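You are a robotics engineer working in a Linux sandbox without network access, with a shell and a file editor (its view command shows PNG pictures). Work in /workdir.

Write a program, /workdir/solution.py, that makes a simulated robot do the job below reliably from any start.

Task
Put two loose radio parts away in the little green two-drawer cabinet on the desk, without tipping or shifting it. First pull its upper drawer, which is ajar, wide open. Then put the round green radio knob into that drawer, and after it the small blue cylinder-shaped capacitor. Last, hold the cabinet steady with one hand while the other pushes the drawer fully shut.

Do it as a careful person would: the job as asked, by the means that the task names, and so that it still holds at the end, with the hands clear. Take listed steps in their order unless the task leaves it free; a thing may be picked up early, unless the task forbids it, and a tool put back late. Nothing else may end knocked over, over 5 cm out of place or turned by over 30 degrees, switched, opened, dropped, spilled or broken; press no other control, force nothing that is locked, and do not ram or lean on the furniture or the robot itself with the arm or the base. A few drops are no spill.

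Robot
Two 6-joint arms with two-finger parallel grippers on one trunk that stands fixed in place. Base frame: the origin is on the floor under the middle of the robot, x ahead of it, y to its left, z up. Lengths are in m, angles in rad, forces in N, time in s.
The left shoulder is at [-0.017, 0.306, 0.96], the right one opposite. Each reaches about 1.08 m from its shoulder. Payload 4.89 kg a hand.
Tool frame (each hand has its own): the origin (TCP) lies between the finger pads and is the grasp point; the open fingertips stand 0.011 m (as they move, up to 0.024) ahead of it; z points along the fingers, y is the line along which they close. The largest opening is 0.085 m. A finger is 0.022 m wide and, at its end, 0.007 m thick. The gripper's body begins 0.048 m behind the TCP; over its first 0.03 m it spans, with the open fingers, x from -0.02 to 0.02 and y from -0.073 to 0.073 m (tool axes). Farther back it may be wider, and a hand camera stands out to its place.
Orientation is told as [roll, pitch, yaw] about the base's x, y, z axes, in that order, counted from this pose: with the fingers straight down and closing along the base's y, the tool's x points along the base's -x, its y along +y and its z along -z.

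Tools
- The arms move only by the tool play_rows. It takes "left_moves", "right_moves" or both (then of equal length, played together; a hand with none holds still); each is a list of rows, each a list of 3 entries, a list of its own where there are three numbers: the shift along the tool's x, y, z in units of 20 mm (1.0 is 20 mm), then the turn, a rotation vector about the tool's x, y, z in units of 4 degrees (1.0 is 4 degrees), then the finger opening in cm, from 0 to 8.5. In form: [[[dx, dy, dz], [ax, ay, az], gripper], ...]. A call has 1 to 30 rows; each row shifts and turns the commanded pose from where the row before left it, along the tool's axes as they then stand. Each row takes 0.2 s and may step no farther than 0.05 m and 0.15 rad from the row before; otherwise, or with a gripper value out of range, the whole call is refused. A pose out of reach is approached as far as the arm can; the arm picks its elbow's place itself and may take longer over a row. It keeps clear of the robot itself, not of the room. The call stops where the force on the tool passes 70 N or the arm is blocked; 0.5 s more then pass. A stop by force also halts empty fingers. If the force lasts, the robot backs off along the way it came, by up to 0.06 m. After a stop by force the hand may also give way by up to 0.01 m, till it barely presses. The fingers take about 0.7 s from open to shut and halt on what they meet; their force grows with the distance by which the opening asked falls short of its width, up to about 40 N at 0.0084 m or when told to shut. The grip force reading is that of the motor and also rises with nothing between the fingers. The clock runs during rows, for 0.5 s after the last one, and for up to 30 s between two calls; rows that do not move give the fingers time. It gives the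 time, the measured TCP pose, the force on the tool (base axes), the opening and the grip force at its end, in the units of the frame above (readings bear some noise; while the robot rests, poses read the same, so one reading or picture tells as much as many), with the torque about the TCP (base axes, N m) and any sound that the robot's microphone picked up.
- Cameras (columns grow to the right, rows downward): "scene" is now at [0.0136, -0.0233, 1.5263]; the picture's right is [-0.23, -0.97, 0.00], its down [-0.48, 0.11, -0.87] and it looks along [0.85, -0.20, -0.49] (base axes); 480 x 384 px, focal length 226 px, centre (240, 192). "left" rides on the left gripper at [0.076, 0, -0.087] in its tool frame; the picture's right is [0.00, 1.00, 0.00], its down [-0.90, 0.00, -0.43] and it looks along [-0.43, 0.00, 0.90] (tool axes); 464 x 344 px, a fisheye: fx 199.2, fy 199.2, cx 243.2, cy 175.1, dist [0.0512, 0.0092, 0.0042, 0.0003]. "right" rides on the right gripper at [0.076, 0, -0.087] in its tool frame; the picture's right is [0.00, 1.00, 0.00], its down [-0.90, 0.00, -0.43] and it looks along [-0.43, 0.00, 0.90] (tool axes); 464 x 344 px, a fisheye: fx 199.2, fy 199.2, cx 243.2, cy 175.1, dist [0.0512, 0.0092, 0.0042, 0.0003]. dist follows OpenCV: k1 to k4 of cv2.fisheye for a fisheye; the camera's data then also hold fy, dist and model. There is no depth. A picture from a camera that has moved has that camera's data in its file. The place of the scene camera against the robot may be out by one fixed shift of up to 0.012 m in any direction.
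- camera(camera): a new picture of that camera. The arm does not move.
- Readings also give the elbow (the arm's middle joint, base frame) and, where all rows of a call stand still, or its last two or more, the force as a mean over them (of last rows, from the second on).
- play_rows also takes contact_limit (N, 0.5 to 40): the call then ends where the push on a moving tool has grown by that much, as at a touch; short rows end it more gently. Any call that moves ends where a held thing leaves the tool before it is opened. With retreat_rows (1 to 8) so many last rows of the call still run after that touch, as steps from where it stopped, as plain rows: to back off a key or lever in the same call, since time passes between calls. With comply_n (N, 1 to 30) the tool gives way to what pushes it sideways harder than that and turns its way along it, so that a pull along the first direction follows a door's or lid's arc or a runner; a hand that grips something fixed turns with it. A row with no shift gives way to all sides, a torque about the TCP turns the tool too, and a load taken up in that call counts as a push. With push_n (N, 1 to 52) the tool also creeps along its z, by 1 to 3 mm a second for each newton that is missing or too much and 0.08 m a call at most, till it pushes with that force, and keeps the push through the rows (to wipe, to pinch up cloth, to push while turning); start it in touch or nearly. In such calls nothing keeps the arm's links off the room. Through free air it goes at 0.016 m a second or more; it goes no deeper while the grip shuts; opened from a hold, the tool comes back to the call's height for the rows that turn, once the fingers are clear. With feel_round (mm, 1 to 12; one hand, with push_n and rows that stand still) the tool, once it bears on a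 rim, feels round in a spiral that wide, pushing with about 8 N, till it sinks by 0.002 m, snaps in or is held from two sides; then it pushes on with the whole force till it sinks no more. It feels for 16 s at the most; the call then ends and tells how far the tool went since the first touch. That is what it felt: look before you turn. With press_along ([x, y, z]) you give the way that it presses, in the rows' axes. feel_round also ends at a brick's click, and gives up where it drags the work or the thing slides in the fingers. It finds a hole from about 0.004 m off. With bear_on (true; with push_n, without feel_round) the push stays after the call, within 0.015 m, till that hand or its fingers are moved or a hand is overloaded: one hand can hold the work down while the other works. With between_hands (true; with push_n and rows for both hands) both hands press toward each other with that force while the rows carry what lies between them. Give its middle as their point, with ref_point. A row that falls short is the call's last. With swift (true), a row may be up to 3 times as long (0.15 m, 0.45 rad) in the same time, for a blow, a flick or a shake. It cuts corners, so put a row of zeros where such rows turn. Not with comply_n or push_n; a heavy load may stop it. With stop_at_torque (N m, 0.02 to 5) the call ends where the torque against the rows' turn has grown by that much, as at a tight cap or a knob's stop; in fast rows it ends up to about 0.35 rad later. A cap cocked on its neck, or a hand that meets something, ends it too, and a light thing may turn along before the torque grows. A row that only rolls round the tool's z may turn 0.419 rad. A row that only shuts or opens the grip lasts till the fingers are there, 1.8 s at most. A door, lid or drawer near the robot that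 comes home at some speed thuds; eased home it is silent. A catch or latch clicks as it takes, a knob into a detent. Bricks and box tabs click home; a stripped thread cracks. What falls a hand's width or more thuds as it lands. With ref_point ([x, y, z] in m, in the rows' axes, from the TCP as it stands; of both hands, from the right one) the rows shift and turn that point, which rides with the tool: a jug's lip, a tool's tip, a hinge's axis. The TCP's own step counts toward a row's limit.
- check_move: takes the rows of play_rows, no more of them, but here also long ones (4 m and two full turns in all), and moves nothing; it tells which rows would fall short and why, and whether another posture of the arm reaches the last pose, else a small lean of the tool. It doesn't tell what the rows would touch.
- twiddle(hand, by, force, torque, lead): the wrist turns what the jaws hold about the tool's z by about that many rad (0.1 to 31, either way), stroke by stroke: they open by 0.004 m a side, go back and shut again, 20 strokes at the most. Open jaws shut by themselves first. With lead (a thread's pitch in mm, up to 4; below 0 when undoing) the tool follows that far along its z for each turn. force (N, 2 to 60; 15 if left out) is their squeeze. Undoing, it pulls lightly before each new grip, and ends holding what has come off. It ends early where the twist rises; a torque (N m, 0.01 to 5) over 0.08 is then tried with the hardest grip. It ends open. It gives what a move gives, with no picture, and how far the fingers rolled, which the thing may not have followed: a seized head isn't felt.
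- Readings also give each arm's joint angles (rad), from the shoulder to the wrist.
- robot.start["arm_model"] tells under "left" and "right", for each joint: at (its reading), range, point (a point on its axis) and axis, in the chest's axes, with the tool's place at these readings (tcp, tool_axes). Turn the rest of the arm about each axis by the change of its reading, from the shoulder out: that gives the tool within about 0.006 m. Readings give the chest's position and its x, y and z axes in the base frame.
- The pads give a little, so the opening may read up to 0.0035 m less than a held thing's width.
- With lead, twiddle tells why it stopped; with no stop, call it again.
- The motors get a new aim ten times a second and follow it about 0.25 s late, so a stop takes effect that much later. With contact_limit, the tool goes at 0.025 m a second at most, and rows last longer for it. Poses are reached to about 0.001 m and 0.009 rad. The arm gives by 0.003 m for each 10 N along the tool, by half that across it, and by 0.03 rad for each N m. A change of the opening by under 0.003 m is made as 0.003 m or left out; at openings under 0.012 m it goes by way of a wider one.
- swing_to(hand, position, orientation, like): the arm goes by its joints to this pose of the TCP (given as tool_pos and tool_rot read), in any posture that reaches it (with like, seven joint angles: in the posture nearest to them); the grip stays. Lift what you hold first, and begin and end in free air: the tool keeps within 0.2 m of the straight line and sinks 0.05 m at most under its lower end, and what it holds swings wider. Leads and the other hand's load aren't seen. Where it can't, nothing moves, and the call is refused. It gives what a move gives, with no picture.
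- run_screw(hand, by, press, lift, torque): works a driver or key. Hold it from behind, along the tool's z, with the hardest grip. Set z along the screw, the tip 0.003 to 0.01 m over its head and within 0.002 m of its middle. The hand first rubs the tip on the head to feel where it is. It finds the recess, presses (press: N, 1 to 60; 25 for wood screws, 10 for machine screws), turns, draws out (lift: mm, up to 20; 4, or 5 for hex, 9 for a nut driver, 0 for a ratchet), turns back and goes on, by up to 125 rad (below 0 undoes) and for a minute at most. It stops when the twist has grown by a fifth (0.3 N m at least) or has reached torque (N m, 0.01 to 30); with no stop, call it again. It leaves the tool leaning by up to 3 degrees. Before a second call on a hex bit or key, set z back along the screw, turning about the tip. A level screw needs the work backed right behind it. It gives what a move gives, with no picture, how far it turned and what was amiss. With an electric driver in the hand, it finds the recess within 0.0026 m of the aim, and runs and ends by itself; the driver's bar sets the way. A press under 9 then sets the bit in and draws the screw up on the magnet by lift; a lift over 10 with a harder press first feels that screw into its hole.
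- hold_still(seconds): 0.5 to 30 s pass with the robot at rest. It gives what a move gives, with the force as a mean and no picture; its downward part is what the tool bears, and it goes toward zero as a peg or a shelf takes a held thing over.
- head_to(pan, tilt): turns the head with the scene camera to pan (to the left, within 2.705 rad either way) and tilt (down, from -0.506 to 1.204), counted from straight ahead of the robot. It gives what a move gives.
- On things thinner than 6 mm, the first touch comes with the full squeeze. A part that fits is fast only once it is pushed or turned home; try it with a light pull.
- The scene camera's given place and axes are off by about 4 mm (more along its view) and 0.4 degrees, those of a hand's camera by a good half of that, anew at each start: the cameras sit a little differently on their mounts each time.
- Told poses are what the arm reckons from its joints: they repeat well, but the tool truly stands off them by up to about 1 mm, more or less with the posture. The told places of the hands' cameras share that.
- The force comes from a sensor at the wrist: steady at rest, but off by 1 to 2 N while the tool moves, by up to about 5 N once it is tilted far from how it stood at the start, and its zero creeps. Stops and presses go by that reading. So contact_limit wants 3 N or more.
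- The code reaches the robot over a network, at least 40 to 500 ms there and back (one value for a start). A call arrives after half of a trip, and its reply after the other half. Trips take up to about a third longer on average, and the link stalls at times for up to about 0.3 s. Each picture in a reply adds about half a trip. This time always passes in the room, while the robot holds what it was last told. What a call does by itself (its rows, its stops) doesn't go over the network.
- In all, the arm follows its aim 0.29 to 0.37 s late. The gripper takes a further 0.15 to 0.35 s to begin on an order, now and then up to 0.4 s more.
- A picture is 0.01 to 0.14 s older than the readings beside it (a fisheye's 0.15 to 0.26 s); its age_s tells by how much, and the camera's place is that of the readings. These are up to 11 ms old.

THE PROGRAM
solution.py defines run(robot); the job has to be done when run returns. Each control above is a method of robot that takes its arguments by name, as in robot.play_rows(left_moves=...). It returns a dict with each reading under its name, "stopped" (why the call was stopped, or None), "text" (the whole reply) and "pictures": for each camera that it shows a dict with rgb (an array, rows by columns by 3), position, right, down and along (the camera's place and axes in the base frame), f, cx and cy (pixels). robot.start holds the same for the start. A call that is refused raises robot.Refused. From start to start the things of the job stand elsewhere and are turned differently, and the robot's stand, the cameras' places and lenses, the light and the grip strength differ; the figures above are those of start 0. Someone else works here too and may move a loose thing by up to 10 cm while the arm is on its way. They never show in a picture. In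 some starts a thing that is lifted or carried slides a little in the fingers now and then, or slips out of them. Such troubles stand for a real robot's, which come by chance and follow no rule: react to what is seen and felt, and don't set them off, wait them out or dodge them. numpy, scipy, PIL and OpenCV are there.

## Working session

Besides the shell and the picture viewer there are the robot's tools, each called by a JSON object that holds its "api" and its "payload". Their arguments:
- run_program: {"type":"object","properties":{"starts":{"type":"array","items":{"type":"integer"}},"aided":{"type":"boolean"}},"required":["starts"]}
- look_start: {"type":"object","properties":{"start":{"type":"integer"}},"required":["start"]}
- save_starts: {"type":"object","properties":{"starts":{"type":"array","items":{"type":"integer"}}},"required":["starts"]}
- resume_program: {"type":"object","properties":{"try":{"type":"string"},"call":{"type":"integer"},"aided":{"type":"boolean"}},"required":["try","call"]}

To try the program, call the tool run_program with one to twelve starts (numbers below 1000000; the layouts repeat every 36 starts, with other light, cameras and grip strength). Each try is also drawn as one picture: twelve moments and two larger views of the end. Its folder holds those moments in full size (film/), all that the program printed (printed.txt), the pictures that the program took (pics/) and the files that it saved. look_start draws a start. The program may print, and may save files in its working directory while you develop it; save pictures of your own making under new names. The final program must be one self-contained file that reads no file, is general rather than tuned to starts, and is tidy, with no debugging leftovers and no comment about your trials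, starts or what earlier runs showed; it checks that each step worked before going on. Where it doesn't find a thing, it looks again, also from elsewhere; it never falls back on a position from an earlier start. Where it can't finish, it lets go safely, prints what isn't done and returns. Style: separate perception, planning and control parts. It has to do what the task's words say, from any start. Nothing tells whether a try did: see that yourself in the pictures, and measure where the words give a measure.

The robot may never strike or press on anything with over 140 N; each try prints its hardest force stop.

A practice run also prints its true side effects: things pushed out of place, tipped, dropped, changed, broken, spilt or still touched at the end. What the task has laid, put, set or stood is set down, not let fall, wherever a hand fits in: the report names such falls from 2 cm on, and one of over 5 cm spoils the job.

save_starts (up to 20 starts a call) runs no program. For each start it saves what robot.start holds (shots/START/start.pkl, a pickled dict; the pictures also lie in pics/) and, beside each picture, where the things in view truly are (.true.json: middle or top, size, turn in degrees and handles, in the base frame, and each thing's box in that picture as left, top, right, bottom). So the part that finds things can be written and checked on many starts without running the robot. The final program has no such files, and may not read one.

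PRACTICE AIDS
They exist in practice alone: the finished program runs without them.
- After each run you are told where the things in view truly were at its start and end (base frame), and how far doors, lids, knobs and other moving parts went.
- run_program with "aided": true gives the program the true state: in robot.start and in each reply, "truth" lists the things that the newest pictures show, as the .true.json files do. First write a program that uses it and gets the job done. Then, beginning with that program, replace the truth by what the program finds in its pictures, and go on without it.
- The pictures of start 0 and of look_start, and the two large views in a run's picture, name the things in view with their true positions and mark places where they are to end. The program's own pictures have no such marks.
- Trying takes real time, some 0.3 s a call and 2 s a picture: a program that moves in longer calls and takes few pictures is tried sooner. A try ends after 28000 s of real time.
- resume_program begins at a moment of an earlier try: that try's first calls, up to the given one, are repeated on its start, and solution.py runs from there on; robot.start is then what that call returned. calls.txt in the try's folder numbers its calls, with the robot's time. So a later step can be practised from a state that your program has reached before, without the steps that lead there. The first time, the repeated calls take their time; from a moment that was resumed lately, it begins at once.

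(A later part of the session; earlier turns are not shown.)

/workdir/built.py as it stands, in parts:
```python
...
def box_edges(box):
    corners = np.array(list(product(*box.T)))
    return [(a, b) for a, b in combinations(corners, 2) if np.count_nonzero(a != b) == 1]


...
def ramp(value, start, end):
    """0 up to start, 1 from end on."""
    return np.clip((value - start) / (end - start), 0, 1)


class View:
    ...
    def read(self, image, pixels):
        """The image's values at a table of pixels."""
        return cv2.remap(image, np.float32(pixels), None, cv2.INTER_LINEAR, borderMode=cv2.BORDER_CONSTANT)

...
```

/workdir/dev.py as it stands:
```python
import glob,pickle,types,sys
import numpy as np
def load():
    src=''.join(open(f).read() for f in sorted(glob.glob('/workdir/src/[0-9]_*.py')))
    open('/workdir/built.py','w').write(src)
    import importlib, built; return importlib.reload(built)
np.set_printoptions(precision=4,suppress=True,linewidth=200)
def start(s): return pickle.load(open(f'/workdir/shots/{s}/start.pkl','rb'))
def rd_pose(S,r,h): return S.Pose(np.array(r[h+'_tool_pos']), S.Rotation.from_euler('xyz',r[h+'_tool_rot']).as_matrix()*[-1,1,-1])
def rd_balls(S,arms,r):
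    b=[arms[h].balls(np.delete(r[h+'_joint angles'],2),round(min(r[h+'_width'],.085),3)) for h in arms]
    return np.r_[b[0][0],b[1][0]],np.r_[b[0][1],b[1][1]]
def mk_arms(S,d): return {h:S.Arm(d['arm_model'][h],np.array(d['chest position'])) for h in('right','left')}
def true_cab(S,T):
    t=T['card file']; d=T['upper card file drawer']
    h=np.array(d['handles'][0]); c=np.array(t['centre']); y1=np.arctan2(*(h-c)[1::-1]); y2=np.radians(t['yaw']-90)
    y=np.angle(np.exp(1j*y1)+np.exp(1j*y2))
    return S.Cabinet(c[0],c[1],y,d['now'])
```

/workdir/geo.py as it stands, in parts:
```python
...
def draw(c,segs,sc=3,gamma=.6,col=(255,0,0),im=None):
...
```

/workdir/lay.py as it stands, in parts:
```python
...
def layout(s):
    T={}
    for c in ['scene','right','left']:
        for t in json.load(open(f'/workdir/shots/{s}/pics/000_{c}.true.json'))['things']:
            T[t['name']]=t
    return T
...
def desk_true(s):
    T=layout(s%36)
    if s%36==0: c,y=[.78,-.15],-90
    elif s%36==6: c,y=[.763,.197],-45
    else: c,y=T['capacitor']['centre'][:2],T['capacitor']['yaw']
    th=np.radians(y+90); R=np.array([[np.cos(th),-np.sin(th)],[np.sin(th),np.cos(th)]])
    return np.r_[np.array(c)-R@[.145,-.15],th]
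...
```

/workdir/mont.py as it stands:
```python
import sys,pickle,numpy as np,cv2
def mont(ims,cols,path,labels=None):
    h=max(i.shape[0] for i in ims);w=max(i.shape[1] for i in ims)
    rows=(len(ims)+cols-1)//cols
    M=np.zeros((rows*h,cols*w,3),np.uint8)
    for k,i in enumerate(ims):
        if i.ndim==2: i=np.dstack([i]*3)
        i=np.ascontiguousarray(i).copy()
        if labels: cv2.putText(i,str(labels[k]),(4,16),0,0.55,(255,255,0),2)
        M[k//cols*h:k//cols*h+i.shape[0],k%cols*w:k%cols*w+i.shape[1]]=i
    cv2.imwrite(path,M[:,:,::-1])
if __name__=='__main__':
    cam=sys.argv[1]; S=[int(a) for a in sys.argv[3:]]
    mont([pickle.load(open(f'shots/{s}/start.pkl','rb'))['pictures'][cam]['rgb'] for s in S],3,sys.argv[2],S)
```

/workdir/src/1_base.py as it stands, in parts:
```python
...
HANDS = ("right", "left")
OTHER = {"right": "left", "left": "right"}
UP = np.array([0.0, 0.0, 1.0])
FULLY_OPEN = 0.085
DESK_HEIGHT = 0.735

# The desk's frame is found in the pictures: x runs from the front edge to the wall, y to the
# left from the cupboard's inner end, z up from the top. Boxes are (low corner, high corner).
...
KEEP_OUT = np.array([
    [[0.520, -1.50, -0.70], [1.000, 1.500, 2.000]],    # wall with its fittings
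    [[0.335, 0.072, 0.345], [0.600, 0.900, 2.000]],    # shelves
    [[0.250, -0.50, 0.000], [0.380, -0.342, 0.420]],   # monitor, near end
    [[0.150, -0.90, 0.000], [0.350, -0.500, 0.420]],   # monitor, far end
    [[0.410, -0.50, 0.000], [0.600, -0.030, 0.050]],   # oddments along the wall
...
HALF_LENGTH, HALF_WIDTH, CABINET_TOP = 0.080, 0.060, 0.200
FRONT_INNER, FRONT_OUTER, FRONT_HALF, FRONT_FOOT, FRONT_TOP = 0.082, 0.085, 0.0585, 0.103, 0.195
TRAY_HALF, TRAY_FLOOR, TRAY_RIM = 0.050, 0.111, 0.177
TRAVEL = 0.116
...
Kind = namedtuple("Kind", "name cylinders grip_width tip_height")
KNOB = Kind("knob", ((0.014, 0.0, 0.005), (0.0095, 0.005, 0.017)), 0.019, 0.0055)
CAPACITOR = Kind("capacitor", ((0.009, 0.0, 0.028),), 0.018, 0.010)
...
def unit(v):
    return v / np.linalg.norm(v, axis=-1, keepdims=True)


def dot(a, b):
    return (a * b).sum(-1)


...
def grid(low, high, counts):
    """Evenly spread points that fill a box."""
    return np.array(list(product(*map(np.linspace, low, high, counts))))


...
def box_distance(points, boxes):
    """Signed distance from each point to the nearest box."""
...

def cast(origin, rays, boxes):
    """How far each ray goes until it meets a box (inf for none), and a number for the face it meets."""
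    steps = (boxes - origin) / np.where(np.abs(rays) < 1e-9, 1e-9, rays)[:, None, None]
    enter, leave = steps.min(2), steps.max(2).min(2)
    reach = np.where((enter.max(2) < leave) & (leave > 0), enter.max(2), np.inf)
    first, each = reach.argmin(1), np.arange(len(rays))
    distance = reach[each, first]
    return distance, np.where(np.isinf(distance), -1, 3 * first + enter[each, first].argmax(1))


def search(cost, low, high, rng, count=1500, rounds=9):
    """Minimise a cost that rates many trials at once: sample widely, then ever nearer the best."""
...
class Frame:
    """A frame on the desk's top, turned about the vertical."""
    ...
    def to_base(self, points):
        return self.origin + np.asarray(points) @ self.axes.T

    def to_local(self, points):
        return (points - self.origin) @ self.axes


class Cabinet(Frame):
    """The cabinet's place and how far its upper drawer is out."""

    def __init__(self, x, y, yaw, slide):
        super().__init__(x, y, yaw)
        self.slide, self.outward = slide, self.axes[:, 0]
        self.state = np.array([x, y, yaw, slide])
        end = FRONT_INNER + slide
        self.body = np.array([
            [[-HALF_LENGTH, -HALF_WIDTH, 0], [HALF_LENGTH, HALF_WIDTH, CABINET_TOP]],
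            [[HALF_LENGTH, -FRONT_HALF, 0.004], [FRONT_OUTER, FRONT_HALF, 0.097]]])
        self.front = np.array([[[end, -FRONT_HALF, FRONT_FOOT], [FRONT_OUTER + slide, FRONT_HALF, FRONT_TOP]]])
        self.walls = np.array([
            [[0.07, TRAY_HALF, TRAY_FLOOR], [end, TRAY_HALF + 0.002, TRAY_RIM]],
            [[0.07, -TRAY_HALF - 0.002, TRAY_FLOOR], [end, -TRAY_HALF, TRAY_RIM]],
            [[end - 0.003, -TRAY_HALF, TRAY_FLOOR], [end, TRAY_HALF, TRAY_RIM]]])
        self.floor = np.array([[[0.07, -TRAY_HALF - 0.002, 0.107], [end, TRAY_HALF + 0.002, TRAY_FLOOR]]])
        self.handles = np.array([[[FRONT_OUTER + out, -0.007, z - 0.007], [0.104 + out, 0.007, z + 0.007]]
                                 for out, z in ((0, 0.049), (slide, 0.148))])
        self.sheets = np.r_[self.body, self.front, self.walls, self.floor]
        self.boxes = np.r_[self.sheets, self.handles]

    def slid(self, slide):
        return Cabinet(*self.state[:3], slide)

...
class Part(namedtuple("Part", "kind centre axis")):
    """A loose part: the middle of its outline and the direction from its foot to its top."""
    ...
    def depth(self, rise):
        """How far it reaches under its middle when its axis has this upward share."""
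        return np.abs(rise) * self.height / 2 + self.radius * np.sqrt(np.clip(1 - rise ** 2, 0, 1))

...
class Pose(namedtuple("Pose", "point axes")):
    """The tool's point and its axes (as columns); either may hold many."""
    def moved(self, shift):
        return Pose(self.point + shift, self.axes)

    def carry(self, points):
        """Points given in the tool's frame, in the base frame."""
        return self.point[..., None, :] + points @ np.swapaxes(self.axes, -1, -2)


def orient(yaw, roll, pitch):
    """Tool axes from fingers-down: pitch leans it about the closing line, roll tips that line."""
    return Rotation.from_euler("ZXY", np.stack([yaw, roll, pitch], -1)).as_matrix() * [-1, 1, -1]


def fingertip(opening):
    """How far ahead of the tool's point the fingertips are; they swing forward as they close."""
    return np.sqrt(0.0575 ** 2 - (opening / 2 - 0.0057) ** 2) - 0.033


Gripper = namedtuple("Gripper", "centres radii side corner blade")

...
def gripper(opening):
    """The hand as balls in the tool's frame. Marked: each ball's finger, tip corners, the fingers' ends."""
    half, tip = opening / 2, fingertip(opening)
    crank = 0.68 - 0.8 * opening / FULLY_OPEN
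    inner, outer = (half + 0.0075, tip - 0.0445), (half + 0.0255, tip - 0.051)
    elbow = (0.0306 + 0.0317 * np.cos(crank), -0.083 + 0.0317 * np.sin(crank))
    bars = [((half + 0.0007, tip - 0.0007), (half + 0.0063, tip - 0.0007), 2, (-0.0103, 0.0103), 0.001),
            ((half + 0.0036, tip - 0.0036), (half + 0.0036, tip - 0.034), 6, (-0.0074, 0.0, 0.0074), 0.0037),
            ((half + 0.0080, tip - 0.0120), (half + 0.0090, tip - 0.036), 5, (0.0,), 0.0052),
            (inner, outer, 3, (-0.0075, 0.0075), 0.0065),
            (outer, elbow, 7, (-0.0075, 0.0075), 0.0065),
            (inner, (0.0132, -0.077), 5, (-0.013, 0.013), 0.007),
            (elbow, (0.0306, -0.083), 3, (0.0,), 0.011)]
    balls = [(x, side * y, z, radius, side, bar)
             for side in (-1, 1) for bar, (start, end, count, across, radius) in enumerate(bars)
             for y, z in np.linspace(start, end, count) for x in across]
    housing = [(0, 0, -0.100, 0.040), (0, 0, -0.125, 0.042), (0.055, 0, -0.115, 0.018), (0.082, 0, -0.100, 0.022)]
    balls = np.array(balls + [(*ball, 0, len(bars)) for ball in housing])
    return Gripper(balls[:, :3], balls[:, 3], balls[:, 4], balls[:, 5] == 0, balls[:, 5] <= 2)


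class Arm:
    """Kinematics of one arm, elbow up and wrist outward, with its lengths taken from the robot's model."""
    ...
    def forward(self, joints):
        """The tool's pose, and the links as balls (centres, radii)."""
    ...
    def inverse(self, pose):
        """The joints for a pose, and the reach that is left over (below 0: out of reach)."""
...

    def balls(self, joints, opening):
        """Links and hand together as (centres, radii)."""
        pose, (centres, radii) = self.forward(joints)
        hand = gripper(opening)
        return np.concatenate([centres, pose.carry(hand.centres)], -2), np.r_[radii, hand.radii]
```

```bash
cd /workdir && python - <<'EOF'
p='src/1_base.py'; s=open(p).read()
s=s.replace('''def cast(origin''','''def ball_gap(balls, others):
    """The least gap between two sets of balls (centres, radii); the first may be many sets."""
    a, b = np.float32(balls[0]), np.float32(others[0])
    squares = dot(a, a)[..., None] + dot(b, b)[..., None, :] - 2 * a @ np.swapaxes(b, -1, -2)
    return ((np.sqrt(np.abs(squares)) - np.float32(others[1])).min(-1) - balls[1]).min(-1)


def join_balls(sets):
    return np.concatenate([centres for centres, _ in sets], -2), np.concatenate([radii for _, radii in sets])


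def cast(origin''')
s=s.replace('''    def to_local(self, points):
        return (points - self.origin) @ self.axes
''','''    def to_local(self, points):
        return (points - self.origin) @ self.axes

    def pose(self, point, axes):
        """A tool's pose given in this frame, in the base frame."""
        return Pose(self.to_base(point), self.axes @ axes)
''')
s=s.replace('''Gripper = namedtuple("Gripper", "centres radii side corner blade")''','''Gripper = namedtuple("Gripper", "centres radii side corner blade rough_centres rough_radii")''')
s=s.replace('''    return Gripper(balls[:, :3], balls[:, 3], balls[:, 4], balls[:, 5] == 0, balls[:, 5] <= 2)''','''    rough = np.array(housing + [(0, side * y, z, 0.02) for side in (-1, 1)
                                for y, z in ((half, tip - 0.012), inner, outer, elbow)])
    return Gripper(balls[:, :3], balls[:, 3], balls[:, 4], balls[:, 5] == 0, balls[:, 5] <= 2, rough[:, :3], rough[:, 3])''')
s=s.replace('''    def balls(self, joints, opening):
        """Links and hand together as (centres, radii)."""
        pose, (centres, radii) = self.forward(joints)
        hand = gripper(opening)
        return np.concatenate([centres, pose.carry(hand.centres)], -2), np.r_[radii, hand.radii]
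''','''    def balls(self, joints, opening, rough=False):
        """Links and hand together as (centres, radii)."""
        pose, links = self.forward(joints)
        hand = gripper(opening)
        centres, radii = (hand.rough_centres, hand.rough_radii) if rough else (hand.centres, hand.radii)
        return join_balls([links, (pose.carry(centres), radii)])
''')
s=s.replace('''FULLY_OPEN = 0.085
''','''FULLY_OPEN = 0.085
EYE = np.array([0.076, 0.0, -0.087])       # a hand's camera, in the tool's frame
GAZE = np.array([-0.24, 0.0, 0.97])        # the middle of what it sees past the fingers
''')
s=s.replace('''    def carry(self, points):''','''    def turn(self, direction):
        """A direction given in the tool's frame, in the base frame."""
        return self.axes @ direction

    def carry(self, points):''')
open(p,'w').write(s)
EOF
cat > src/3_planning.py <<'EOF'
# ======================================================================================
# Planning
# ======================================================================================

TRAVEL_HEIGHT = CABINET_TOP + 0.035        # hands go from place to place above the cabinet's top
LEAST_MARGIN = 0.4                         # share of the wanted clearances that a plan must keep
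NO_BOXES = np.zeros((0, 2, 3))
ANY_YAW = (-np.pi, np.pi)


class World:
    """What is known of the room: the desk's frame, the cabinet, and where each part was last seen."""

    def __init__(self):
        self.desk, self.cabinet, self.parts = None, None, {}


# A pose to be checked. The whole hand keeps off the solid boxes; its fingers' ends may meet the touched ones.
Check = namedtuple("Check", "pose solid touched", defaults=(NO_BOXES,))
Plan = namedtuple("Plan", "hand motion choice cost margin")


def columns(choice):
    return np.moveaxis(choice, -1, 0)


def lean(pose):
    return np.arccos(np.clip(-pose.axes[..., 2, 2], -1, 1))


def lowest(pose, opening):
    """Height of the hand's lowest point."""
    hand = gripper(opening)
    return (pose.carry(hand.centres)[..., 2] - hand.radii).min(-1)


def way_out(pose, share):
    """A direction between straight up (share 0) and back along the fingers (share 1)."""
    return unit((1 - share[..., None]) * UP - share[..., None] * pose.axes[..., 2])


def raised(pose, opening, direction=UP):
    """The pose drawn back until the whole hand is at travelling height."""
    rise = np.maximum(DESK_HEIGHT + TRAVEL_HEIGHT - lowest(pose, opening), 0)
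    return pose.moved(direction * (rise / direction[..., 2])[..., None])


def between(a, b, share):
    return a.moved((b.point - a.point) * share)


def blindness(pose, points, boxes=NO_BOXES, frame=None):
    """How badly the hand's camera sees the points (0 is well): they may be too far off its gaze, or behind boxes."""
    eye = pose.carry(EYE[None])
    off = np.arccos(np.clip(dot(unit(points - eye), pose.turn(GAZE)[..., None, :]), -1, 1))
    blind = ramp(off, 0.55, 1.1).mean(-1)
    if len(boxes):
        sight = points + (eye - points) * np.linspace(0.1, 0.9, 14)[:, None]
        blind = blind + ramp(box_distance(frame.to_local(sight), boxes).min(-1), 0.02, -0.02) * 3
    return blind


def touch_front(axes, balls, across, height, way):
    """Put these balls (centres about the tool's point, radii) at a place on the drawer's front, in the cabinet's frame.

    They meet the plane x = 0, below the front's upper edge, when going this way (1 or -1) along x.
    """
    centres, radii = balls
    tips = np.take_along_axis(centres, (centres[..., 2] - radii).argmin(-1)[..., None, None], -2)[..., 0, :]
    point = np.stack([np.zeros_like(across), across, height], -1) - tips * [0, 1, 1]
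    over = np.maximum(centres[..., 2] + point[..., 2:] - FRONT_TOP, 0)
    ahead = np.where(over < radii, way * centres[..., 0] + np.sqrt(np.abs(radii ** 2 - over ** 2)), -1)
    return point - way * ahead.max(-1)[..., None] * [1, 0, 0]


class Motion:
    """A family of hand paths, one for each choice of a few numbers within bounds.

    path gives the key poses; the first and the last are at travelling height. checks gives the poses
    to be tested for clearance, dislike how much a choice is to be avoided otherwise.
    """

    opening, part, held = FULLY_OPEN, None, None


class Look(Motion):
    """Point the hand's camera at a place, from as nearly above as can be."""

    bounds = (ANY_YAW, (-1.2, 1.2), (-1.4, 1.4), (0.22, 0.55))

    def __init__(self, target, distance, spin=None, hidden=False):
        self.target, self.distance, self.spin, self.hidden = target, distance, spin, hidden

    def path(self, choice, world):
        yaw, roll, pitch, distance = columns(choice)
        axes = orient(yaw, roll, pitch)
        return [Pose(self.target - distance[..., None] * (axes @ GAZE) - axes @ EYE, axes)]

    def checks(self, path, world):
        return [Check(path[0], world.cabinet.boxes)]

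    def dislike(self, choice, path, joints, world):
        cost = 2 * (1 + path[0].turn(GAZE)[..., 2]) + 3 * np.abs(choice[..., 3] - self.distance)
        cost += 100 * np.maximum(DESK_HEIGHT + TRAVEL_HEIGHT - lowest(path[0], self.opening), 0)
        if self.hidden:
            cost += blindness(path[0], self.target[None], world.cabinet.sheets, world.cabinet)
        return cost + (0.02 * joints[..., 5] ** 2 if self.spin is None else (joints[..., 5] - self.spin) ** 2)


class Hold(Motion):
    """Set the fingertips on the cabinet's top."""

    bounds = (ANY_YAW, (-1.5, 1.5), (-1.55, 1.55), (-0.075, 0.075), (-0.055, 0.055))

    def __init__(self, opening):
        self.opening = opening

    def path(self, choice, world):
        yaw, roll, pitch, x, y = columns(choice)
        axes, hand = orient(yaw, roll, pitch), gripper(self.opening)
        balls = hand.centres[hand.blade] @ np.swapaxes(axes, -1, -2) - hand.radii[hand.blade, None] * UP
        tip = np.take_along_axis(balls, balls[..., 2].argmin(-1)[..., None, None], -2)[..., 0, :]
        touch = world.cabinet.pose(np.stack([x, y, np.full_like(x, CABINET_TOP)], -1) - tip, axes)
        return [raised(touch, self.opening), touch, raised(touch, self.opening)]

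    def checks(self, path, world):
        wide = world.cabinet.slid(TRAVEL)
        return [Check(path[1], wide.boxes[1:], wide.boxes[:1]), Check(path[0], wide.boxes)]

    def dislike(self, choice, path, joints, world):
        x, y = columns(choice)[3:]
        inside = np.minimum(HALF_LENGTH - np.abs(x), HALF_WIDTH - np.abs(y))
        return 0.3 * lean(path[1]) ** 2 + 4 * np.exp(-inside / 0.008) + 2 * np.hypot(x + 0.02, y)


class Pull(Motion):
    """Hook one finger behind the drawer's front and draw it out."""

    opening = 0.045
    bounds = (ANY_YAW, (-0.9, 0.9), (-1.0, 1.0), (-0.035, 0.035), (0.180, 0.188), (0.003, 0.016), (0, 1))

    def path(self, choice, world):
        yaw, roll, pitch, across, height, play, share = columns(choice)
        axes, hand, cabinet = orient(yaw, roll, pitch), gripper(self.opening), world.cabinet
        finger = hand.blade & (hand.side > 0)
        mirror = np.where(axes[..., :1, 1:2] > 0, [1, -1, 1], 1)
        balls = (hand.centres[finger] * mirror) @ np.swapaxes(axes, -1, -2), hand.radii[finger]
        shut = cabinet.pose(touch_front(axes, balls, across, height, 1) + [FRONT_INNER, 0, 0], axes)
        hook = shut.moved((cabinet.slide - play[..., None]) * cabinet.outward)
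        pulled = shut.moved((TRAVEL - 0.003) * cabinet.outward)
        free = pulled.moved(-play[..., None] * cabinet.outward)
        up = way_out(hook, share)
        return [raised(hook, self.opening, up), hook, pulled, free, raised(free, self.opening, up)]

    def checks(self, path, world):
        above, hook, pulled, free, away = path
        ajar, wide = world.cabinet, world.cabinet.slid(TRAVEL - 0.003)
        rest = np.r_[wide.body, wide.walls[:2], wide.handles]
        return [Check(hook, ajar.boxes), Check(between(hook, above, 0.15), ajar.boxes), Check(between(hook, above, 0.3), ajar.boxes),
                Check(above, ajar.boxes), Check(pulled, rest, wide.front), Check(away, wide.boxes)]

    def dislike(self, choice, path, joints, world):
        yaw, roll, pitch, across, height, _, _ = columns(choice)
        return (np.cos(yaw) ** 2 + roll ** 2 + 0.5 * pitch ** 2 + 8 * np.abs(across) + 1.5 * ((height - 0.180) / 0.008) ** 2
                + blindness(path[0], world.cabinet.landmarks))


class Push(Motion):
    """Push the drawer's front in with the shut fingers."""

    opening = 0.0
    bounds = (ANY_YAW, (-1.0, 1.0), (-1.3, 1.3), (-0.035, 0.035), (0.160, 0.185))

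    def __init__(self, slide=0.0):
        self.slide = slide

    def path(self, choice, world):
        yaw, roll, pitch, across, height = columns(choice)
        axes, hand, cabinet = orient(yaw, roll, pitch), gripper(self.opening), world.cabinet
        balls = hand.centres[hand.blade] @ np.swapaxes(axes, -1, -2), hand.radii[hand.blade]
        shut = cabinet.pose(touch_front(axes, balls, across, height, -1) + [FRONT_OUTER, 0, 0], axes)
        before, home, free = (shut.moved(out * cabinet.outward) for out in (cabinet.slide + 0.014, self.slide, self.slide + 0.014))
        return [raised(before, self.opening), before, home, free, raised(free, self.opening)]

    def checks(self, path, world):
        above, before, home, free, away = path
        now, then = world.cabinet, world.cabinet.slid(self.slide)
        return [Check(above, now.boxes), Check(before, now.boxes), Check(between(before, above, 0.4), now.boxes),
                Check(home, then.handles, np.r_[then.front, then.body]), Check(home.moved(0.002 * now.outward), then.body),
                Check(away, then.boxes)]

    def dislike(self, choice, path, joints, world):
        back = np.maximum(path[1].axes[..., 2] @ world.cabinet.outward + 0.2, 0)
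        return (0.3 * lean(path[1]) ** 2 + 2 * back ** 2 + 10 * np.abs(choice[..., 3]) + 20 * np.abs(choice[..., 4] - 0.172)
                + blindness(path[0], world.cabinet.landmarks))


class Grasp(Motion):
    """Take a part between the finger pads, closing level and across its axis."""

    opening = 0.056
    bounds = (ANY_YAW, (-1.3, 1.3), (0, 1), (0.05, 0.2))

    def __init__(self, part, pitch=0.0):
        self.part, self.pitch = part, pitch

    def path(self, choice, world):
        yaw, pitch, share, back = columns(choice)
        part = self.part
        axes, tip = orient(yaw, np.zeros_like(yaw), pitch), fingertip(part.kind.grip_width)
        height = part.foot + (part.kind.tip_height if part.upright else 0.004) + tip * np.cos(pitch) + 0.011 * np.abs(np.sin(pitch))
        take = Pose((part.centre - (tip - 0.011) * axes[..., 2]) * [1, 1, 0] + height[..., None] * UP, axes)
        out = way_out(take, share)
        near, clear = take.moved(0.05 * out), take.moved(back[..., None] * out)
        return [raised(clear, self.opening), clear, near, take]

    def checks(self, path, world):
        above, clear, near, take = path
        poses = take, between(take, near, 0.5), near, between(near, clear, 0.5), between(clear, above, 0.3), between(clear, above, 0.65), above
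        return [Check(pose, world.cabinet.boxes) for pose in poses]

    def dislike(self, choice, path, joints, world):
        pitch, share, back = columns(choice)[1:]
        askew = 0 if self.part.upright else 30 * (path[3].axes[..., 1] @ self.part.axis) ** 2
        sight = [blindness(pose, self.part.centre[None], world.cabinet.sheets, world.cabinet) for pose in (path[0], path[2])]
        return (pitch - self.pitch) ** 2 + askew + 0.2 * (1 - share) + 0.5 * back + 0.2 * sight[0] + sight[1]

    def held_part(self, take):
        """The part in the tool's frame, once the fingers have centred it."""
        return Part(self.part.kind, (self.part.centre - take.point) @ take.axes * [1, 0, 1], self.part.axis @ take.axes)


class SetDown(Motion):
    """Lower a held part onto the drawer's floor, or onto the desk near a given place."""

    def __init__(self, held, place=None):
        self.held, self.place = held, place
        self.opening = held.kind.grip_width + 0.010
        area = ((0.095, 0.18), (-0.035, 0.035)) if place is None else ((-0.005, 0.005), (-0.005, 0.005))
        self.bounds = (ANY_YAW, (-0.6, 0.6), (-1.3, 1.3), *area, (0, 1))

    def path(self, choice, world):
        yaw, roll, pitch, x, y, share = columns(choice)
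        frame, floor = (world.cabinet, TRAY_FLOOR) if self.place is None else (Frame(*self.place[:2], 0.0), 0.0)
        axes = orient(yaw, roll, pitch)
        centre = axes @ self.held.centre
        under = np.minimum(centre[..., 2] - self.held.depth((axes @ self.held.axis)[..., 2]),
                           lowest(Pose(np.zeros_like(centre), axes), self.held.kind.grip_width))
        down = frame.pose(np.stack([x - centre[..., 0], y - centre[..., 1], floor - under], -1), axes)
        above = raised(down, self.opening, way_out(down, share))
        return [above, down, above]

    def checks(self, path, world):
        cabinet = world.cabinet
        boxes = np.r_[cabinet.body, cabinet.front, cabinet.walls] if self.place is None else cabinet.boxes
        return [Check(between(path[1], path[0], share), boxes) for share in (0, 0.1, 0.2, 0.35, 0.55, 1)]

    def dislike(self, choice, path, joints, world):
        tilt = np.abs(np.arcsin(np.clip(path[1].turn(self.held.axis)[..., 2], -1, 1)) - (np.pi / 2 if self.held.axis[2] ** 2 > 0.05 else 0))
        cost = 2 * tilt ** 2 + 0.2 * lean(path[1]) ** 2
        if self.place is not None:
            return cost
        cabinet = world.cabinet
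        x, y = columns(choice)[3:5]
        cost += 300 * np.maximum(x - (FRONT_INNER + cabinet.slide - 0.018), 0) + 0.5 * blindness(path[0], cabinet.landmarks)
        if self.held.kind is KNOB:  # leave the middle free for the capacitor
            cost += 4 * np.exp(-(np.hypot(x - FRONT_INNER - cabinet.slide / 2, y) / 0.016) ** 2)
        return cost


def strain(margins):
    """A cost that rises steeply as a margin (1: as much as wanted) runs out."""
    return 10 * (np.exp(-3 * np.maximum(margins, 0)) - 3 * np.minimum(margins, 0)).sum(-1)


class Planner:
    """Chooses, for a motion, the numbers that keep an arm in reach and clear of everything."""

    def __init__(self, arms, world, rng):
        self.arms, self.world, self.rng = arms, world, rng

    def margins(self, hand, joints, spare, check, motion, other):
        """Each clearance at a pose, as a share of what is wanted. other is the other arm, as balls."""
        arm, world, shape = self.arms[hand], self.world, gripper(motion.opening)
        _, (links, thick) = arm.forward(joints)
        centres, radii, blade = shape.centres, shape.radii, shape.blade
        if motion.held:
            centres, radii, blade = np.r_[centres, [motion.held.centre]], np.r_[radii, motion.held.bulk], np.r_[blade, True]
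        balls, rough = check.pose.carry(centres), (check.pose.carry(shape.rough_centres), shape.rough_radii)
        busy = motion.held or motion.part
        parts = [(part.centre[None], [part.bulk]) for kind, part in world.parts.items() if not busy or kind is not busy.kind]

        def gap(frame, boxes, points, sizes):
            return (box_distance(frame.to_local(points), boxes) - sizes).min(-1)

        return np.stack([
            np.where(spare > 0, joints[..., 2] / 0.3, spare / 0.01),
            np.minimum(joints - Arm.RANGE[0], Arm.RANGE[1] - joints)[..., [0, 1, 3, 4, 5]].min(-1) / 0.15,
            gap(world.desk, KEEP_OUT, links, thick) / 0.03,
            gap(world.desk, KEEP_OUT, *rough) / 0.012,
            ((links[..., 2] - thick).min(-1) - DESK_HEIGHT) / 0.03,
            ((balls[..., 2] - radii)[..., ~blade].min(-1) - DESK_HEIGHT) / 0.01,
            gap(world.cabinet, np.r_[check.solid, check.touched], links, thick) / 0.02,
            np.minimum(gap(world.cabinet, check.solid, balls, radii),
                       gap(world.cabinet, check.touched, balls[..., ~blade, :], radii[~blade])) / 0.005,
            ball_gap((balls, radii), join_balls(parts)) / 0.005 if parts else np.full_like(spare, 9),
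            ball_gap(rough, (links[..., :15, :], thick[:15])) / 0.02,
            ball_gap(join_balls([(links, thick), rough]), other) / 0.03], -1)

    def rate(self, hand, motion, choice, other):
        """The cost and the least margin of a choice, or of many."""
        path = motion.path(choice, self.world)
        checks = motion.checks(path, self.world)
        postures = [self.arms[hand].inverse(check.pose) for check in checks]
        margins = np.min([self.margins(hand, *posture, check, motion, other) for posture, check in zip(postures, checks)], 0)
        return strain(margins) + motion.dislike(choice, path, postures[0][0], self.world), margins.min(-1)

    def plan(self, hand, motion, other):
        choice, _ = search(lambda trials: self.rate(hand, motion, trials, other)[0], *np.transpose(motion.bounds), self.rng, 1200, 12)
        return Plan(hand, motion, choice, *self.rate(hand, motion, choice, other))

    def swept(self, plan):
        """The room that an arm takes up during a plan, as balls."""
        arm, path = self.arms[plan.hand], plan.motion.path(plan.choice, self.world)
        poses = path + [between(a, b, 0.5) for a, b in zip(path, path[1:])]
        centres, radii = join_balls([arm.balls(arm.inverse(pose)[0], plan.motion.opening, rough=True) for pose in poses])
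        _, kept = np.unique(np.round(np.c_[centres / 0.025, radii / 0.01]), axis=0, return_index=True)
        return centres[kept], radii[kept]

    def plan_pair(self, work):
        """Plans for one hand to hold the cabinet and for the other to do the work, or None."""
        nothing, pairs = (np.full((1, 3), 9.0), np.zeros(1)), []
        alone = {hand: (min((self.plan(OTHER[hand], Hold(opening), nothing) for opening in (0.0, 0.065)),
                            key=lambda plan: plan.cost + 30 * plan.motion.opening), self.plan(hand, work, nothing)) for hand in HANDS}
        for plans in sorted(alone.values(), key=lambda plans: sum(plan.cost for plan in plans)):
            for first, second in (plans, plans[::-1]):
                if min(first.margin, second.margin) < LEAST_MARGIN or any(
                        a.cost + b.cost < first.cost + second.cost + 0.7 for a, b in pairs):
                    continue
                for _ in range(2):
                    first, second = self.plan(second.hand, second.motion, self.swept(first)), first
                if min(first.margin, second.margin) >= LEAST_MARGIN:
                    pairs.append((first, second) if second.motion is work else (second, first))
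        return min(pairs, key=lambda pair: pair[0].cost + pair[1].cost, default=None)

    def route(self, hand, start, goal, motion, other):
        """Poses that lead from one set of joints to another above the cabinet's top, or None."""
        arm, boxes = self.arms[hand], self.world.cabinet.boxes

        def joints_along(detours, count):
            share = np.linspace(0, 1, count)[:, None]
            bends = np.sin(np.pi * share * [1, 2])
            return start + share * (goal - start) + bends @ detours.reshape(*detours.shape[:-1], 2, 6)

        def margins(joints):
            pose, _ = arm.forward(joints)
            height = (lowest(pose, motion.opening) - DESK_HEIGHT - CABINET_TOP) / 0.025
            found = self.margins(hand, joints, np.ones_like(height), Check(pose, boxes), motion, other)
            return np.concatenate([found, height[..., None]], -1)

        wanted = np.minimum(margins(np.array([start, goal])).min(0), 1.3)

        def shortfall(detours, count):
            return np.maximum(wanted - margins(joints_along(detours, count)), 0).max(-2).sum(-1)

        detour, bound = np.zeros(12), np.r_[0.7, 0.7, 0.7, 1.0, 1.0, 1.0, np.full(6, 0.35)]
        if shortfall(detour, 60) > 0.1:
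            detour, _ = search(lambda trials: 5 * shortfall(trials, 20) + np.linalg.norm(trials, axis=1), -bound, bound, self.rng, 500, 14)
            if shortfall(detour, 60) > 0.5:
                return None
        poses, _ = arm.forward(joints_along(detour, 400))
        return [Pose(*pose) for pose in zip(*poses)]


EOF
python - <<'EOF'
p='/workdir/src/1_base.py'; s=open(p).read()
s=s.replace('''        self.boxes = np.r_[self.sheets, self.handles]
''','''        self.boxes = np.r_[self.sheets, self.handles]
        self.landmarks = self.to_base(grid([-0.03, -HALF_WIDTH, CABINET_TOP], [end, HALF_WIDTH, CABINET_TOP], (3, 2, 1)))
''')
s=s.replace("KNOB = Kind(\"knob\", ((0.014, 0.0, 0.005), (0.0095, 0.005, 0.017)), 0.019, 0.0055)","KNOB = Kind(\"knob\", ((0.014, 0.0, 0.005), (0.0095, 0.005, 0.017)), 0.019, 0.0065)")
open(p,'w').write(s)
EOF
cat > t_plan.py <<'EOF'
from dev import *
import lay,time,sys
S=load(); rng=np.random.default_rng(0)
def D(p): return '%s c%.1f m%.2f lean%3.0f'%(p.hand[0],p.cost,p.margin,np.degrees(S.lean(p.motion.path(p.choice,W)[-1])))
for s in map(int,sys.argv[1:]):
    d=start(s); arms=mk_arms(S,d); T=lay.layout(s); f=lay.desk_true(s); t=time.time()
    W=S.World(); W.desk=S.Frame(*lay.to_base(f,[0,-.253,0])[:2],f[2]); W.cabinet=true_cab(S,T)
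    if 'radio knob' in T: W.parts[S.KNOB]=S.Part(S.KNOB,np.array(T['radio knob']['centre']),S.UP)
    W.parts[S.CAPACITOR]=S.Part(S.CAPACITOR,W.desk.to_base([.145,.103,.020]),S.UP)
    P=S.Planner(arms,W,rng); rest={h:arms[h].balls(np.delete(d[h+'_joint angles'],2),.085,True) for h in arms}
    o=[]
    pr=P.plan_pair(S.Pull()); o.append('PULL '+(' | '.join(map(D,pr)) if pr else 'NONE'))
    W.cabinet=W.cabinet.slid(.113)
    for k in list(W.parts):
        part=W.parts[k]; opts=[]
        for h in S.HANDS:
            g=P.plan(h,S.Grasp(part),rest[S.OTHER[h]])
            if g.margin<.4: continue
            held=g.motion.held_part(g.motion.path(g.choice,W)[-1])
            pl=P.plan(h,S.SetDown(held),rest[S.OTHER[h]]); opts.append((g.cost+pl.cost,g,pl,held))
        if not opts: o.append(k.name+' NONE'); continue
        _,g,pl,held=min(opts,key=lambda x:x[0]); dn=pl.motion.path(pl.choice,W)[1]
        W.parts[k]=S.Part(k,dn.carry(held.centre[None])[0],dn.turn(held.axis))
        o.append(k.name[:4]+' '+D(g)+' > '+D(pl)+' %s'%(W.cabinet.to_local(W.parts[k].centre)[:2].round(3)))
    pr=P.plan_pair(S.Push()); o.append('PUSH '+(' | '.join(map(D,pr)) if pr else 'NONE'))
    print(s,'%.0fs'%(time.time()-t),*o,sep='\n     ' if 0 else '  ',flush=True)
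EOF
export OMP_NUM_THREADS=1 OPENBLAS_NUM_THREADS=1; timeout 500 python t_plan.py 4 18 31
```

```text
4  19s  PULL r c0.3 m1.40 lean 31 | l c0.4 m1.33 lean 25  knob r c0.2 m1.68 lean  7 > r c0.7 m1.31 lean 21 [0.11 0.01]  capa r c0.2 m1.64 lean  9 > r c0.6 m1.24 lean 17 [0.153 0.014]  PUSH r c0.4 m1.34 lean 23 | l c0.6 m1.32 lean 42
18  12s  PULL NONE  knob r c2.0 m0.72 lean 46 > r c1.9 m1.23 lean 20 [ 0.157 -0.022]  capa r c0.1 m2.01 lean  3 > r c2.6 m0.66 lean 15 [ 0.12  -0.019]  PUSH NONE
31  18s  PULL l c1.0 m1.24 lean 70 | r c1.9 m0.81 lean 20  knob NONE  capa r c0.0 m2.19 lean  2 > r c0.6 m1.31 lean 16 [ 0.156 -0.017]  PUSH l c1.8 m0.96 lean 86 | r c2.5 m0.95 lean 22
```

```bash
cd /workdir && export OMP_NUM_THREADS=1 OPENBLAS_NUM_THREADS=1; (python t_plan.py $(seq 0 17) > v/p1.txt 2>&1 &) ; python t_plan.py $(seq 19 35) > v/p2.txt 2>&1; sleep 20; cat v/p1.txt v/p2.txt | sed 's/lean//g'
```

```text
Traceback (most recent call last):
  File "/workdir/t_plan.py", line 6, in <module>
    d=start(s); arms=mk_arms(S,d); T=lay.layout(s); f=lay.desk_true(s); t=time.time()
                     ~~~~~~~^^^^^
  File "/workdir/dev.py", line 13, in mk_arms
    def mk_arms(S,d): return {h:S.Arm(d['arm_model'][h],np.array(d['chest position'])) for h in('right','left')}
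                                ^^^^^
AttributeError: module 'built' has no attribute 'Arm'
19  18s  PULL l c0.3 m1.84  47 | r c3.0 m0.44  10  knob r c0.1 m1.69  11 > r c2.7 m0.64  21 [ 0.163 -0.014]  capa r c0.1 m1.85   4 > r c2.6 m0.50   5 [0.13  0.006]  PUSH l c0.3 m1.84  48 | r c2.9 m0.44  30
20  19s  PULL r c0.3 m1.45  36 | l c0.4 m1.29  16  knob l c0.3 m1.82  28 > l c0.7 m1.34  19 [0.112 0.012]  capa r c0.1 m2.15  10 > r c0.6 m1.47  15 [ 0.155 -0.016]  PUSH r c0.2 m1.52  25 | l c0.8 m1.33  44
21  13s  PULL r c0.3 m1.34  18 | l c0.5 m1.34  27  capa r c0.3 m1.87  26 > r c0.2 m1.83  15 [ 0.125 -0.007]  PUSH r c0.2 m1.54  23 | l c0.9 m1.28  50
22  11s  PULL r c0.2 m1.48  22 | l c1.2 m1.29  50  capa r c0.1 m2.16   2 > r c0.8 m0.93   7 [0.141 0.008]  PUSH r c0.2 m1.49  23 | l c0.7 m1.40  50
23  16s  PULL l c0.0 m2.28  13 | r c0.7 m1.31  32  knob l c0.3 m1.96  24 > l c0.6 m1.37  19 [ 0.111 -0.007]  capa l c0.0 m4.21   0 > l c0.3 m1.63  10 [0.149 0.006]  PUSH l c0.0 m2.47  12 | r c0.3 m1.40  31
24  17s  PULL l c0.2 m1.98  38 | r c1.5 m0.81   6  knob r c0.6 m1.55  21 > r c1.4 m0.97  17 [ 0.121 -0.018]  capa r c0.1 m2.18   4 > r c1.2 m0.83   9 [0.15  0.006]  PUSH l c0.2 m2.10  35 | r c2.3 m0.73   3
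25  17s  PULL l c0.2 m1.98  40 | r c3.1 m0.43  13  knob r c0.3 m1.52   9 > r c2.3 m0.66  18 [0.165 0.011]  capa r c0.1 m2.19   4 > r c2.7 m0.50   6 [ 0.12  -0.003]  PUSH l c0.2 m1.99  40 | r c3.0 m0.43  33
26  12s  PULL r c0.0 m2.34   0 | l c0.7 m1.31  30  capa l c0.4 m1.93  33 > l c0.3 m1.76  17 [ 0.125 -0.006]  PUSH r c0.0 m2.40   3 | l c0.3 m1.40  31
27  16s  PULL r c0.2 m1.52  30 | l c1.1 m1.33  55  knob NONE  capa r c0.0 m2.20   2 > r c1.2 m0.77  10 [0.14  0.011]  PUSH r c0.2 m1.49  26 | l c0.7 m1.40  52
28  18s  PULL l c0.2 m1.99  34 | r c1.2 m1.17   5  knob NONE  capa r c0.1 m2.02   5 > r c0.3 m1.33   6 [0.13  0.002]  PUSH l c0.4 m1.83  54 | r c1.0 m1.34   4
29  20s  PULL r c0.2 m1.39  23 | l c1.3 m1.26  56  knob r c7.3 m0.53  66 > r c4.0 m0.76  28 [ 0.138 -0.016]  capa r c0.1 m2.01   3 > r c3.3 m0.65  15 [0.159 0.012]  PUSH r c0.2 m1.34  18 | l c0.9 m1.40  54
30  14s  PULL l c0.4 m1.81  51 | r c2.8 m0.59  35  knob r c0.4 m1.36   1 > r c2.8 m0.52  15 [ 0.112 -0.003]  capa r c0.1 m1.80   8 > r c1.6 m0.73  14 [0.154 0.01 ]  PUSH l c0.4 m1.78  50 | r c3.0 m0.43  31
31  17s  PULL l c0.9 m1.11  61 | r c2.4 m0.88  18  knob NONE  capa r c0.0 m2.19   2 > r c0.5 m1.27  10 [ 0.148 -0.007]  PUSH l c0.4 m1.73  46 | r c5.3 m0.64  38
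32  16s  PULL r c0.3 m1.29  25 | l c0.8 m1.38  42  knob NONE  capa r c0.1 m2.15   1 > r c0.8 m0.93   7 [0.133 0.007]  PUSH r c0.3 m1.38  29 | l c0.6 m1.40  53
33  13s  PULL l c0.9 m1.42  63 | r c3.8 m0.79  38  capa r c0.0 m3.23   0 > r c0.3 m1.49  10 [ 0.153 -0.008]  PUSH l c0.9 m1.37  68 | r c4.9 m0.71  37
34  17s  PULL l c0.4 m1.82  52 | r c2.7 m0.58  15  knob r c0.6 m1.57  33 > r c2.2 m0.76  18 [0.163 0.016]  capa r c0.1 m1.98   2 > r c1.9 m0.63   8 [ 0.135 -0.01 ]  PUSH l c0.4 m1.76  53 | r c2.9 m0.44  31
35  17s  PULL l c0.2 m1.85  43 | r c0.9 m1.28   9  knob r c0.2 m1.56  13 > r c1.0 m1.51  17 [ 0.111 -0.006]  capa r c0.1 m2.21   4 > r c0.5 m1.23   8 [ 0.152 -0.   ]  PUSH l c0.2 m1.94  46 | r c1.3 m1.08  13
```

```bash
cd /workdir && python - <<'EOF'
s=open('dev.py').read()
a=s.index('def load():'); b=s.index('np.set_printoptions')
s=s[:a]+'''def source(): return ''.join(open(f).read() for f in sorted(glob.glob('/workdir/src/[0-9]_*.py')))
def load():
    import os,importlib.util
    p=f'/tmp/built_{os.getpid()}.py'; open(p,'w').write(source())
    spec=importlib.util.spec_from_file_location('built',p); m=importlib.util.module_from_spec(spec); sys.modules['built']=m; spec.loader.exec_module(m); return m
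NAMES='reach joint furnL furnH deskL deskH cabL cabH parts self other'.split()
def why(P,p,other):
    path=p.motion.path(p.choice,P.world); ch=p.motion.checks(path,P.world)
    M=np.array([P.margins(p.hand,*P.arms[p.hand].inverse(c.pose),c,p.motion,other) for c in ch])
    return ','.join('%s%.1f'%(NAMES[i],M[:,i].min()) for i in np.argsort(M.min(0))[:3] if M[:,i].min()<1)
'''+s[b:]
open('dev.py','w').write(s)
s=open('t_plan.py').read()
s=s.replace("def D(p): return '%s c%.1f m%.2f lean%3.0f'%(p.hand[0],p.cost,p.margin,np.degrees(S.lean(p.motion.path(p.choice,W)[-1])))",
"def D(p,o=None): return '%s c%.1f m%.1f %2.0fd %s'%(p.hand[0],p.cost,p.margin,np.degrees(S.lean(p.motion.path(p.choice,W)[-1])),why(P,p,(np.full((1,3),9.),np.zeros(1))))")
s=s.replace("            if g.margin<.4: continue","            if g.margin<.4: bad.append(D(g)); continue").replace("opts=[]","opts=[]; bad=[]").replace("k.name+' NONE'","k.name+' NONE %s %s'%(W.desk.to_local(part.centre)[:2].round(3),bad)")
open('t_plan.py','w').write(s)
EOF
export OMP_NUM_THREADS=1 OPENBLAS_NUM_THREADS=1; (python t_plan.py $(seq 0 13) > v/p1.txt 2>&1 &) ; python t_plan.py 14 15 16 17 19 25 27 28 29 30 31 32 33 34 > v/p2.txt 2>&1; sleep 15; cat v/p1.txt v/p2.txt | sed 's/ \[[^]]*\]  \(capa\|PUSH\)/  \1/g'
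```

```text
0  19s  PULL r c0.1 m1.6  1d  | l c1.2 m1.3 49d   knob r c0.6 m1.8 39d  > r c0.9 m1.4 23d   capa r c0.0 m2.9  1d  > r c0.4 m1.5 11d   PUSH r c0.0 m1.9  6d  | l c0.9 m1.4 50d 
1  21s  PULL r c0.3 m1.3 19d  | l c0.4 m1.4 26d   knob r c1.2 m1.0 13d cabL1.0 > r c0.9 m1.5 15d   capa r c0.3 m1.9 28d  > r c0.5 m1.7 13d   PUSH r c0.1 m1.6 22d  | l c0.3 m1.4 39d 
2  22s  PULL r c0.2 m1.4  8d  | l c0.8 m1.4 50d   knob r c0.8 m1.3 34d  > r c1.5 m1.2 17d   capa r c0.0 m2.2  2d  > r c0.8 m0.9  8d furnL0.9  PUSH r c0.2 m1.6 20d  | l c0.9 m1.4 57d 
3  13s  PULL l c0.2 m2.1 36d  | r c2.9 m0.5 23d furnL0.5  capa r c0.1 m2.1  3d  > r c1.3 m0.8 11d furnL0.8  PUSH l c0.2 m2.1 37d  | r c2.9 m0.5 18d furnL0.5
4  22s  PULL r c0.3 m1.4 33d  | l c0.5 m1.3 24d   knob r c0.2 m1.7  7d  > r c1.0 m1.2 16d   capa r c0.2 m1.6  9d  > r c0.8 m1.3 17d   PUSH r c0.4 m1.3 20d  | l c0.3 m1.4 34d 
5  21s  PULL r c0.2 m1.5 23d  | l c1.3 m1.4 57d   knob r c0.5 m1.9 35d  > r c1.8 m1.1 22d   capa r c0.0 m2.2  2d  > r c2.7 m0.6  7d cabH0.6,furnL1.0  PUSH r c0.2 m1.4 20d  | l c2.1 m0.9 73d 
6  12s  PULL l c0.1 m2.2 30d  | r c0.4 m1.3 21d   capa r c0.1 m2.0 16d  > r c0.3 m1.6 13d   PUSH l c0.1 m2.2 29d  | r c0.2 m1.4 31d 
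7  19s  PULL l c0.0 m2.4 11d  | r c0.9 m1.3 36d   knob l c0.4 m1.9 25d  > l c1.0 m1.4 17d   capa l c0.0 m3.8  0d  > l c0.4 m1.5 17d   PUSH l c0.1 m2.2 19d  | r c0.5 m1.2 31d 
8  17s  PULL r c0.4 m1.3 29d  | l c0.5 m1.4 33d   capa r c0.1 m2.0 17d  > r c0.2 m1.8 15d   PUSH r c0.3 m1.3 23d  | l c0.3 m1.4 39d 
9  15s  PULL r c0.2 m1.5  9d  | l c0.6 m1.4 37d   capa r c0.0 m2.2  2d  > r c1.9 m0.9 20d cabH0.9,furnH1.0  PUSH r c0.1 m1.6 17d  | l c0.5 m1.4 47d 
10  26s  PULL r c0.3 m1.2 14d  | l c0.8 m1.4 45d   knob r c0.5 m1.2 19d  > r c1.3 m1.2 16d   capa r c0.0 m2.2  3d  > r c0.3 m1.7 12d   PUSH r c0.2 m1.5 28d  | l c1.2 m1.2 60d 
11  11s  PULL r c0.2 m1.6 21d  | l c1.0 m1.3 50d   capa r c0.1 m2.2  4d  > r c1.3 m0.8  9d furnL0.8  PUSH r c0.1 m1.6 20d  | l c0.9 m1.4 53d 
12  11s  PULL r c0.2 m1.4 30d  | l c1.2 m1.3 57d   capa r c0.1 m2.2  2d  > r c0.6 m1.0  9d   PUSH r c0.3 m1.4 28d  | l c0.8 m1.4 59d 
13  13s  PULL r c0.2 m1.5 19d  | l c0.9 m1.3 32d   capa r c0.1 m2.2 10d  > r c0.2 m1.7 10d   PUSH r c0.1 m1.6 22d  | l c0.5 m1.4 49d 
14  14s  PULL r c0.4 m1.3 12d  | l c0.9 m1.4 38d   capa r c0.1 m2.0  3d  > r c0.9 m0.9 12d furnL0.9  PUSH r c0.2 m1.5 23d  | l c0.7 m1.4 52d 
15  21s  PULL l c0.5 m1.7 60d  | r c0.8 m1.1  9d   knob NONE [ 0.302 -0.094]  capa r c0.0 m2.2  2d  > r c0.3 m1.4  5d   PUSH l c0.4 m1.8 54d  | r c2.1 m1.1 10d 
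16  19s  PULL l c0.1 m2.2 31d  | r c1.8 m1.0 32d furnL1.0  knob r c0.2 m1.5  5d  > r c2.1 m0.7 25d furnL0.7  capa r c0.2 m1.7  9d  > r c1.4 m0.8 10d furnL0.8  PUSH l c0.1 m2.0 32d  | r c1.8 m0.8 30d furnL0.8
17  12s  PULL r c0.2 m1.5 31d  | l c1.3 m1.4 55d   capa r c0.1 m2.0  3d  > r c1.4 m0.8 14d furnL0.8  PUSH r c0.2 m1.4 28d  | l c1.0 m1.4 53d 
19  18s  PULL l c0.3 m1.8 47d  | r c3.1 m0.4 19d furnL0.4  knob r c0.1 m1.7 11d  > r c3.0 m0.5 17d furnL0.5  capa r c0.1 m1.9  4d  > r c2.5 m0.5 11d furnL0.5  PUSH l c0.3 m1.9 47d  | r c2.9 m0.4 30d furnL0.4
25  18s  PULL l c0.2 m2.0 40d  | r c3.2 m0.4 16d furnL0.4  knob r c0.3 m1.5 10d  > r c2.3 m0.7 18d furnL0.7  capa r c0.1 m2.2  4d  > r c2.5 m0.5  5d furnL0.5  PUSH l c0.2 m2.0 40d  | r c3.0 m0.4 31d furnL0.4
27  19s  PULL r c0.3 m1.4 23d  | l c0.7 m1.4 44d   knob NONE [0.446 0.042]  capa r c0.0 m2.2  2d  > r c1.2 m0.9 13d furnL0.9  PUSH r c0.2 m1.5 28d  | l c0.8 m1.4 53d 
28  17s  PULL l c0.2 m1.9 32d  | r c1.1 m1.2 12d   knob NONE [0.426 0.02 ]  capa r c0.1 m2.0  5d  > r c0.3 m1.4  4d   PUSH l c0.2 m2.0 38d  | r c1.5 m1.0 18d 
29  24s  PULL r c0.2 m1.4 21d  | l c1.0 m1.4 49d   knob r c7.3 m0.5 66d furnL0.5,furnH0.6,cabH0.7 > r c3.4 m1.1 21d   capa r c0.1 m2.0  3d  > r c3.2 m0.4  5d cabH0.4  PUSH r c0.2 m1.3 19d  | l c0.9 m1.4 53d 
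30  19s  PULL l c0.4 m1.8 50d  | r c2.8 m0.5 11d furnL0.5  knob r c0.4 m1.3  1d  > r c2.1 m0.7 19d furnL0.7  capa r c0.1 m1.8  8d  > r c2.0 m0.6 16d furnL0.6  PUSH l c0.4 m1.8 50d  | r c3.0 m0.4 31d furnL0.4
31  21s  PULL l c1.0 m1.3 70d  | r c1.8 m0.9 19d cabH0.9  knob NONE [0.455 0.039]  capa r c0.0 m2.2  2d  > r c0.5 m1.2  8d   PUSH l c0.5 m1.5 52d  | r c3.7 m0.9 22d cabH1.0
32  15s  PULL r c0.2 m1.4 32d  | l c1.1 m1.3 58d   knob NONE [0.33  0.206]  capa r c0.1 m2.1  0d  > r c0.8 m1.0  7d furnL1.0  PUSH r c0.3 m1.3 25d  | l c0.6 m1.4 53d 
33  15s  PULL l c0.8 m1.5 64d  | r c4.0 m0.7 38d cabH0.7  capa r c0.0 m3.2  0d  > r c0.4 m1.5 10d   PUSH l c1.8 m1.0 84d  | r c3.7 m0.8 23d cabH0.9
34  18s  PULL l c0.4 m1.8 51d  | r c2.7 m0.6 13d furnL0.6  knob r c0.6 m1.6 33d  > r c2.2 m0.8 19d furnL0.8  capa r c0.1 m2.0  2d  > r c1.8 m0.6  4d furnL0.6  PUSH l c0.4 m1.8 52d  | r c2.9 m0.4 31d furnL0.4
```

```bash
cd /workdir && grep -h -o "^[0-9]* \|knob NONE [^]]*\] \[[^]]*\]" v/p2.txt | grep -B1 NONE; cat > t_map.py <<'EOF'
from dev import *
import geo,lay
from mont import mont
S=load(); sh=pickle.load(open('runs/007_start4/shots.pkl','rb')); f=lay.desk_true(4); desk=S.Frame(*lay.to_base(f,[0,-.253,0])[:2],f[2]); print(desk.origin,desk.yaw)
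ims=[]
for i in (3,4,5,6,8,10):
    c,p,T,r=sh[i]
    ims.append(geo.draw(p,[(desk.to_base(a),desk.to_base(b)) for bx in S.KEEP_OUT[2:8] for a,b in S.box_edges(bx)],sc=2))
mont(ims[:4],2,'v/a.png'); mont(ims[4:],2,'v/b.png')
EOF
python t_map.py
```

```text
15 
knob NONE [ 0.302 -0.094] ['r c115.7 m-2.5 74d cabH-2.5,cabL-0.0,joint-0.0', 'l c249.6 m-5.1 59d reach-5.1,cabH-2.3,furnL0.4']
--
27 
knob NONE [0.446 0.042] ['r c24.0 m-0.3 19d cabL-0.3,furnH0.4,reach0.7', 'l c317.2 m-8.0 52d reach-8.0,furnH-1.7,deskH0.4']
28 
knob NONE [0.426 0.02 ] ['r c19.2 m-0.2 21d furnH-0.2,reach0.6,cabL0.6', 'l c381.7 m-10.7 50d reach-10.7,furnH-1.1,cabH0.2']
--
31 
knob NONE [0.455 0.039] ['r c43.7 m-0.7 21d cabL-0.7,furnH0.1,reach0.4', 'l c355.3 m-9.8 53d reach-9.8,furnH-1.2,deskH0.3']
32 
knob NONE [0.33  0.206] ['r c5.0 m0.3 21d furnH0.3', 'l c5.6 m0.2 39d furnH0.2']
[ 0.585 -0.253  0.735] 0.0
```

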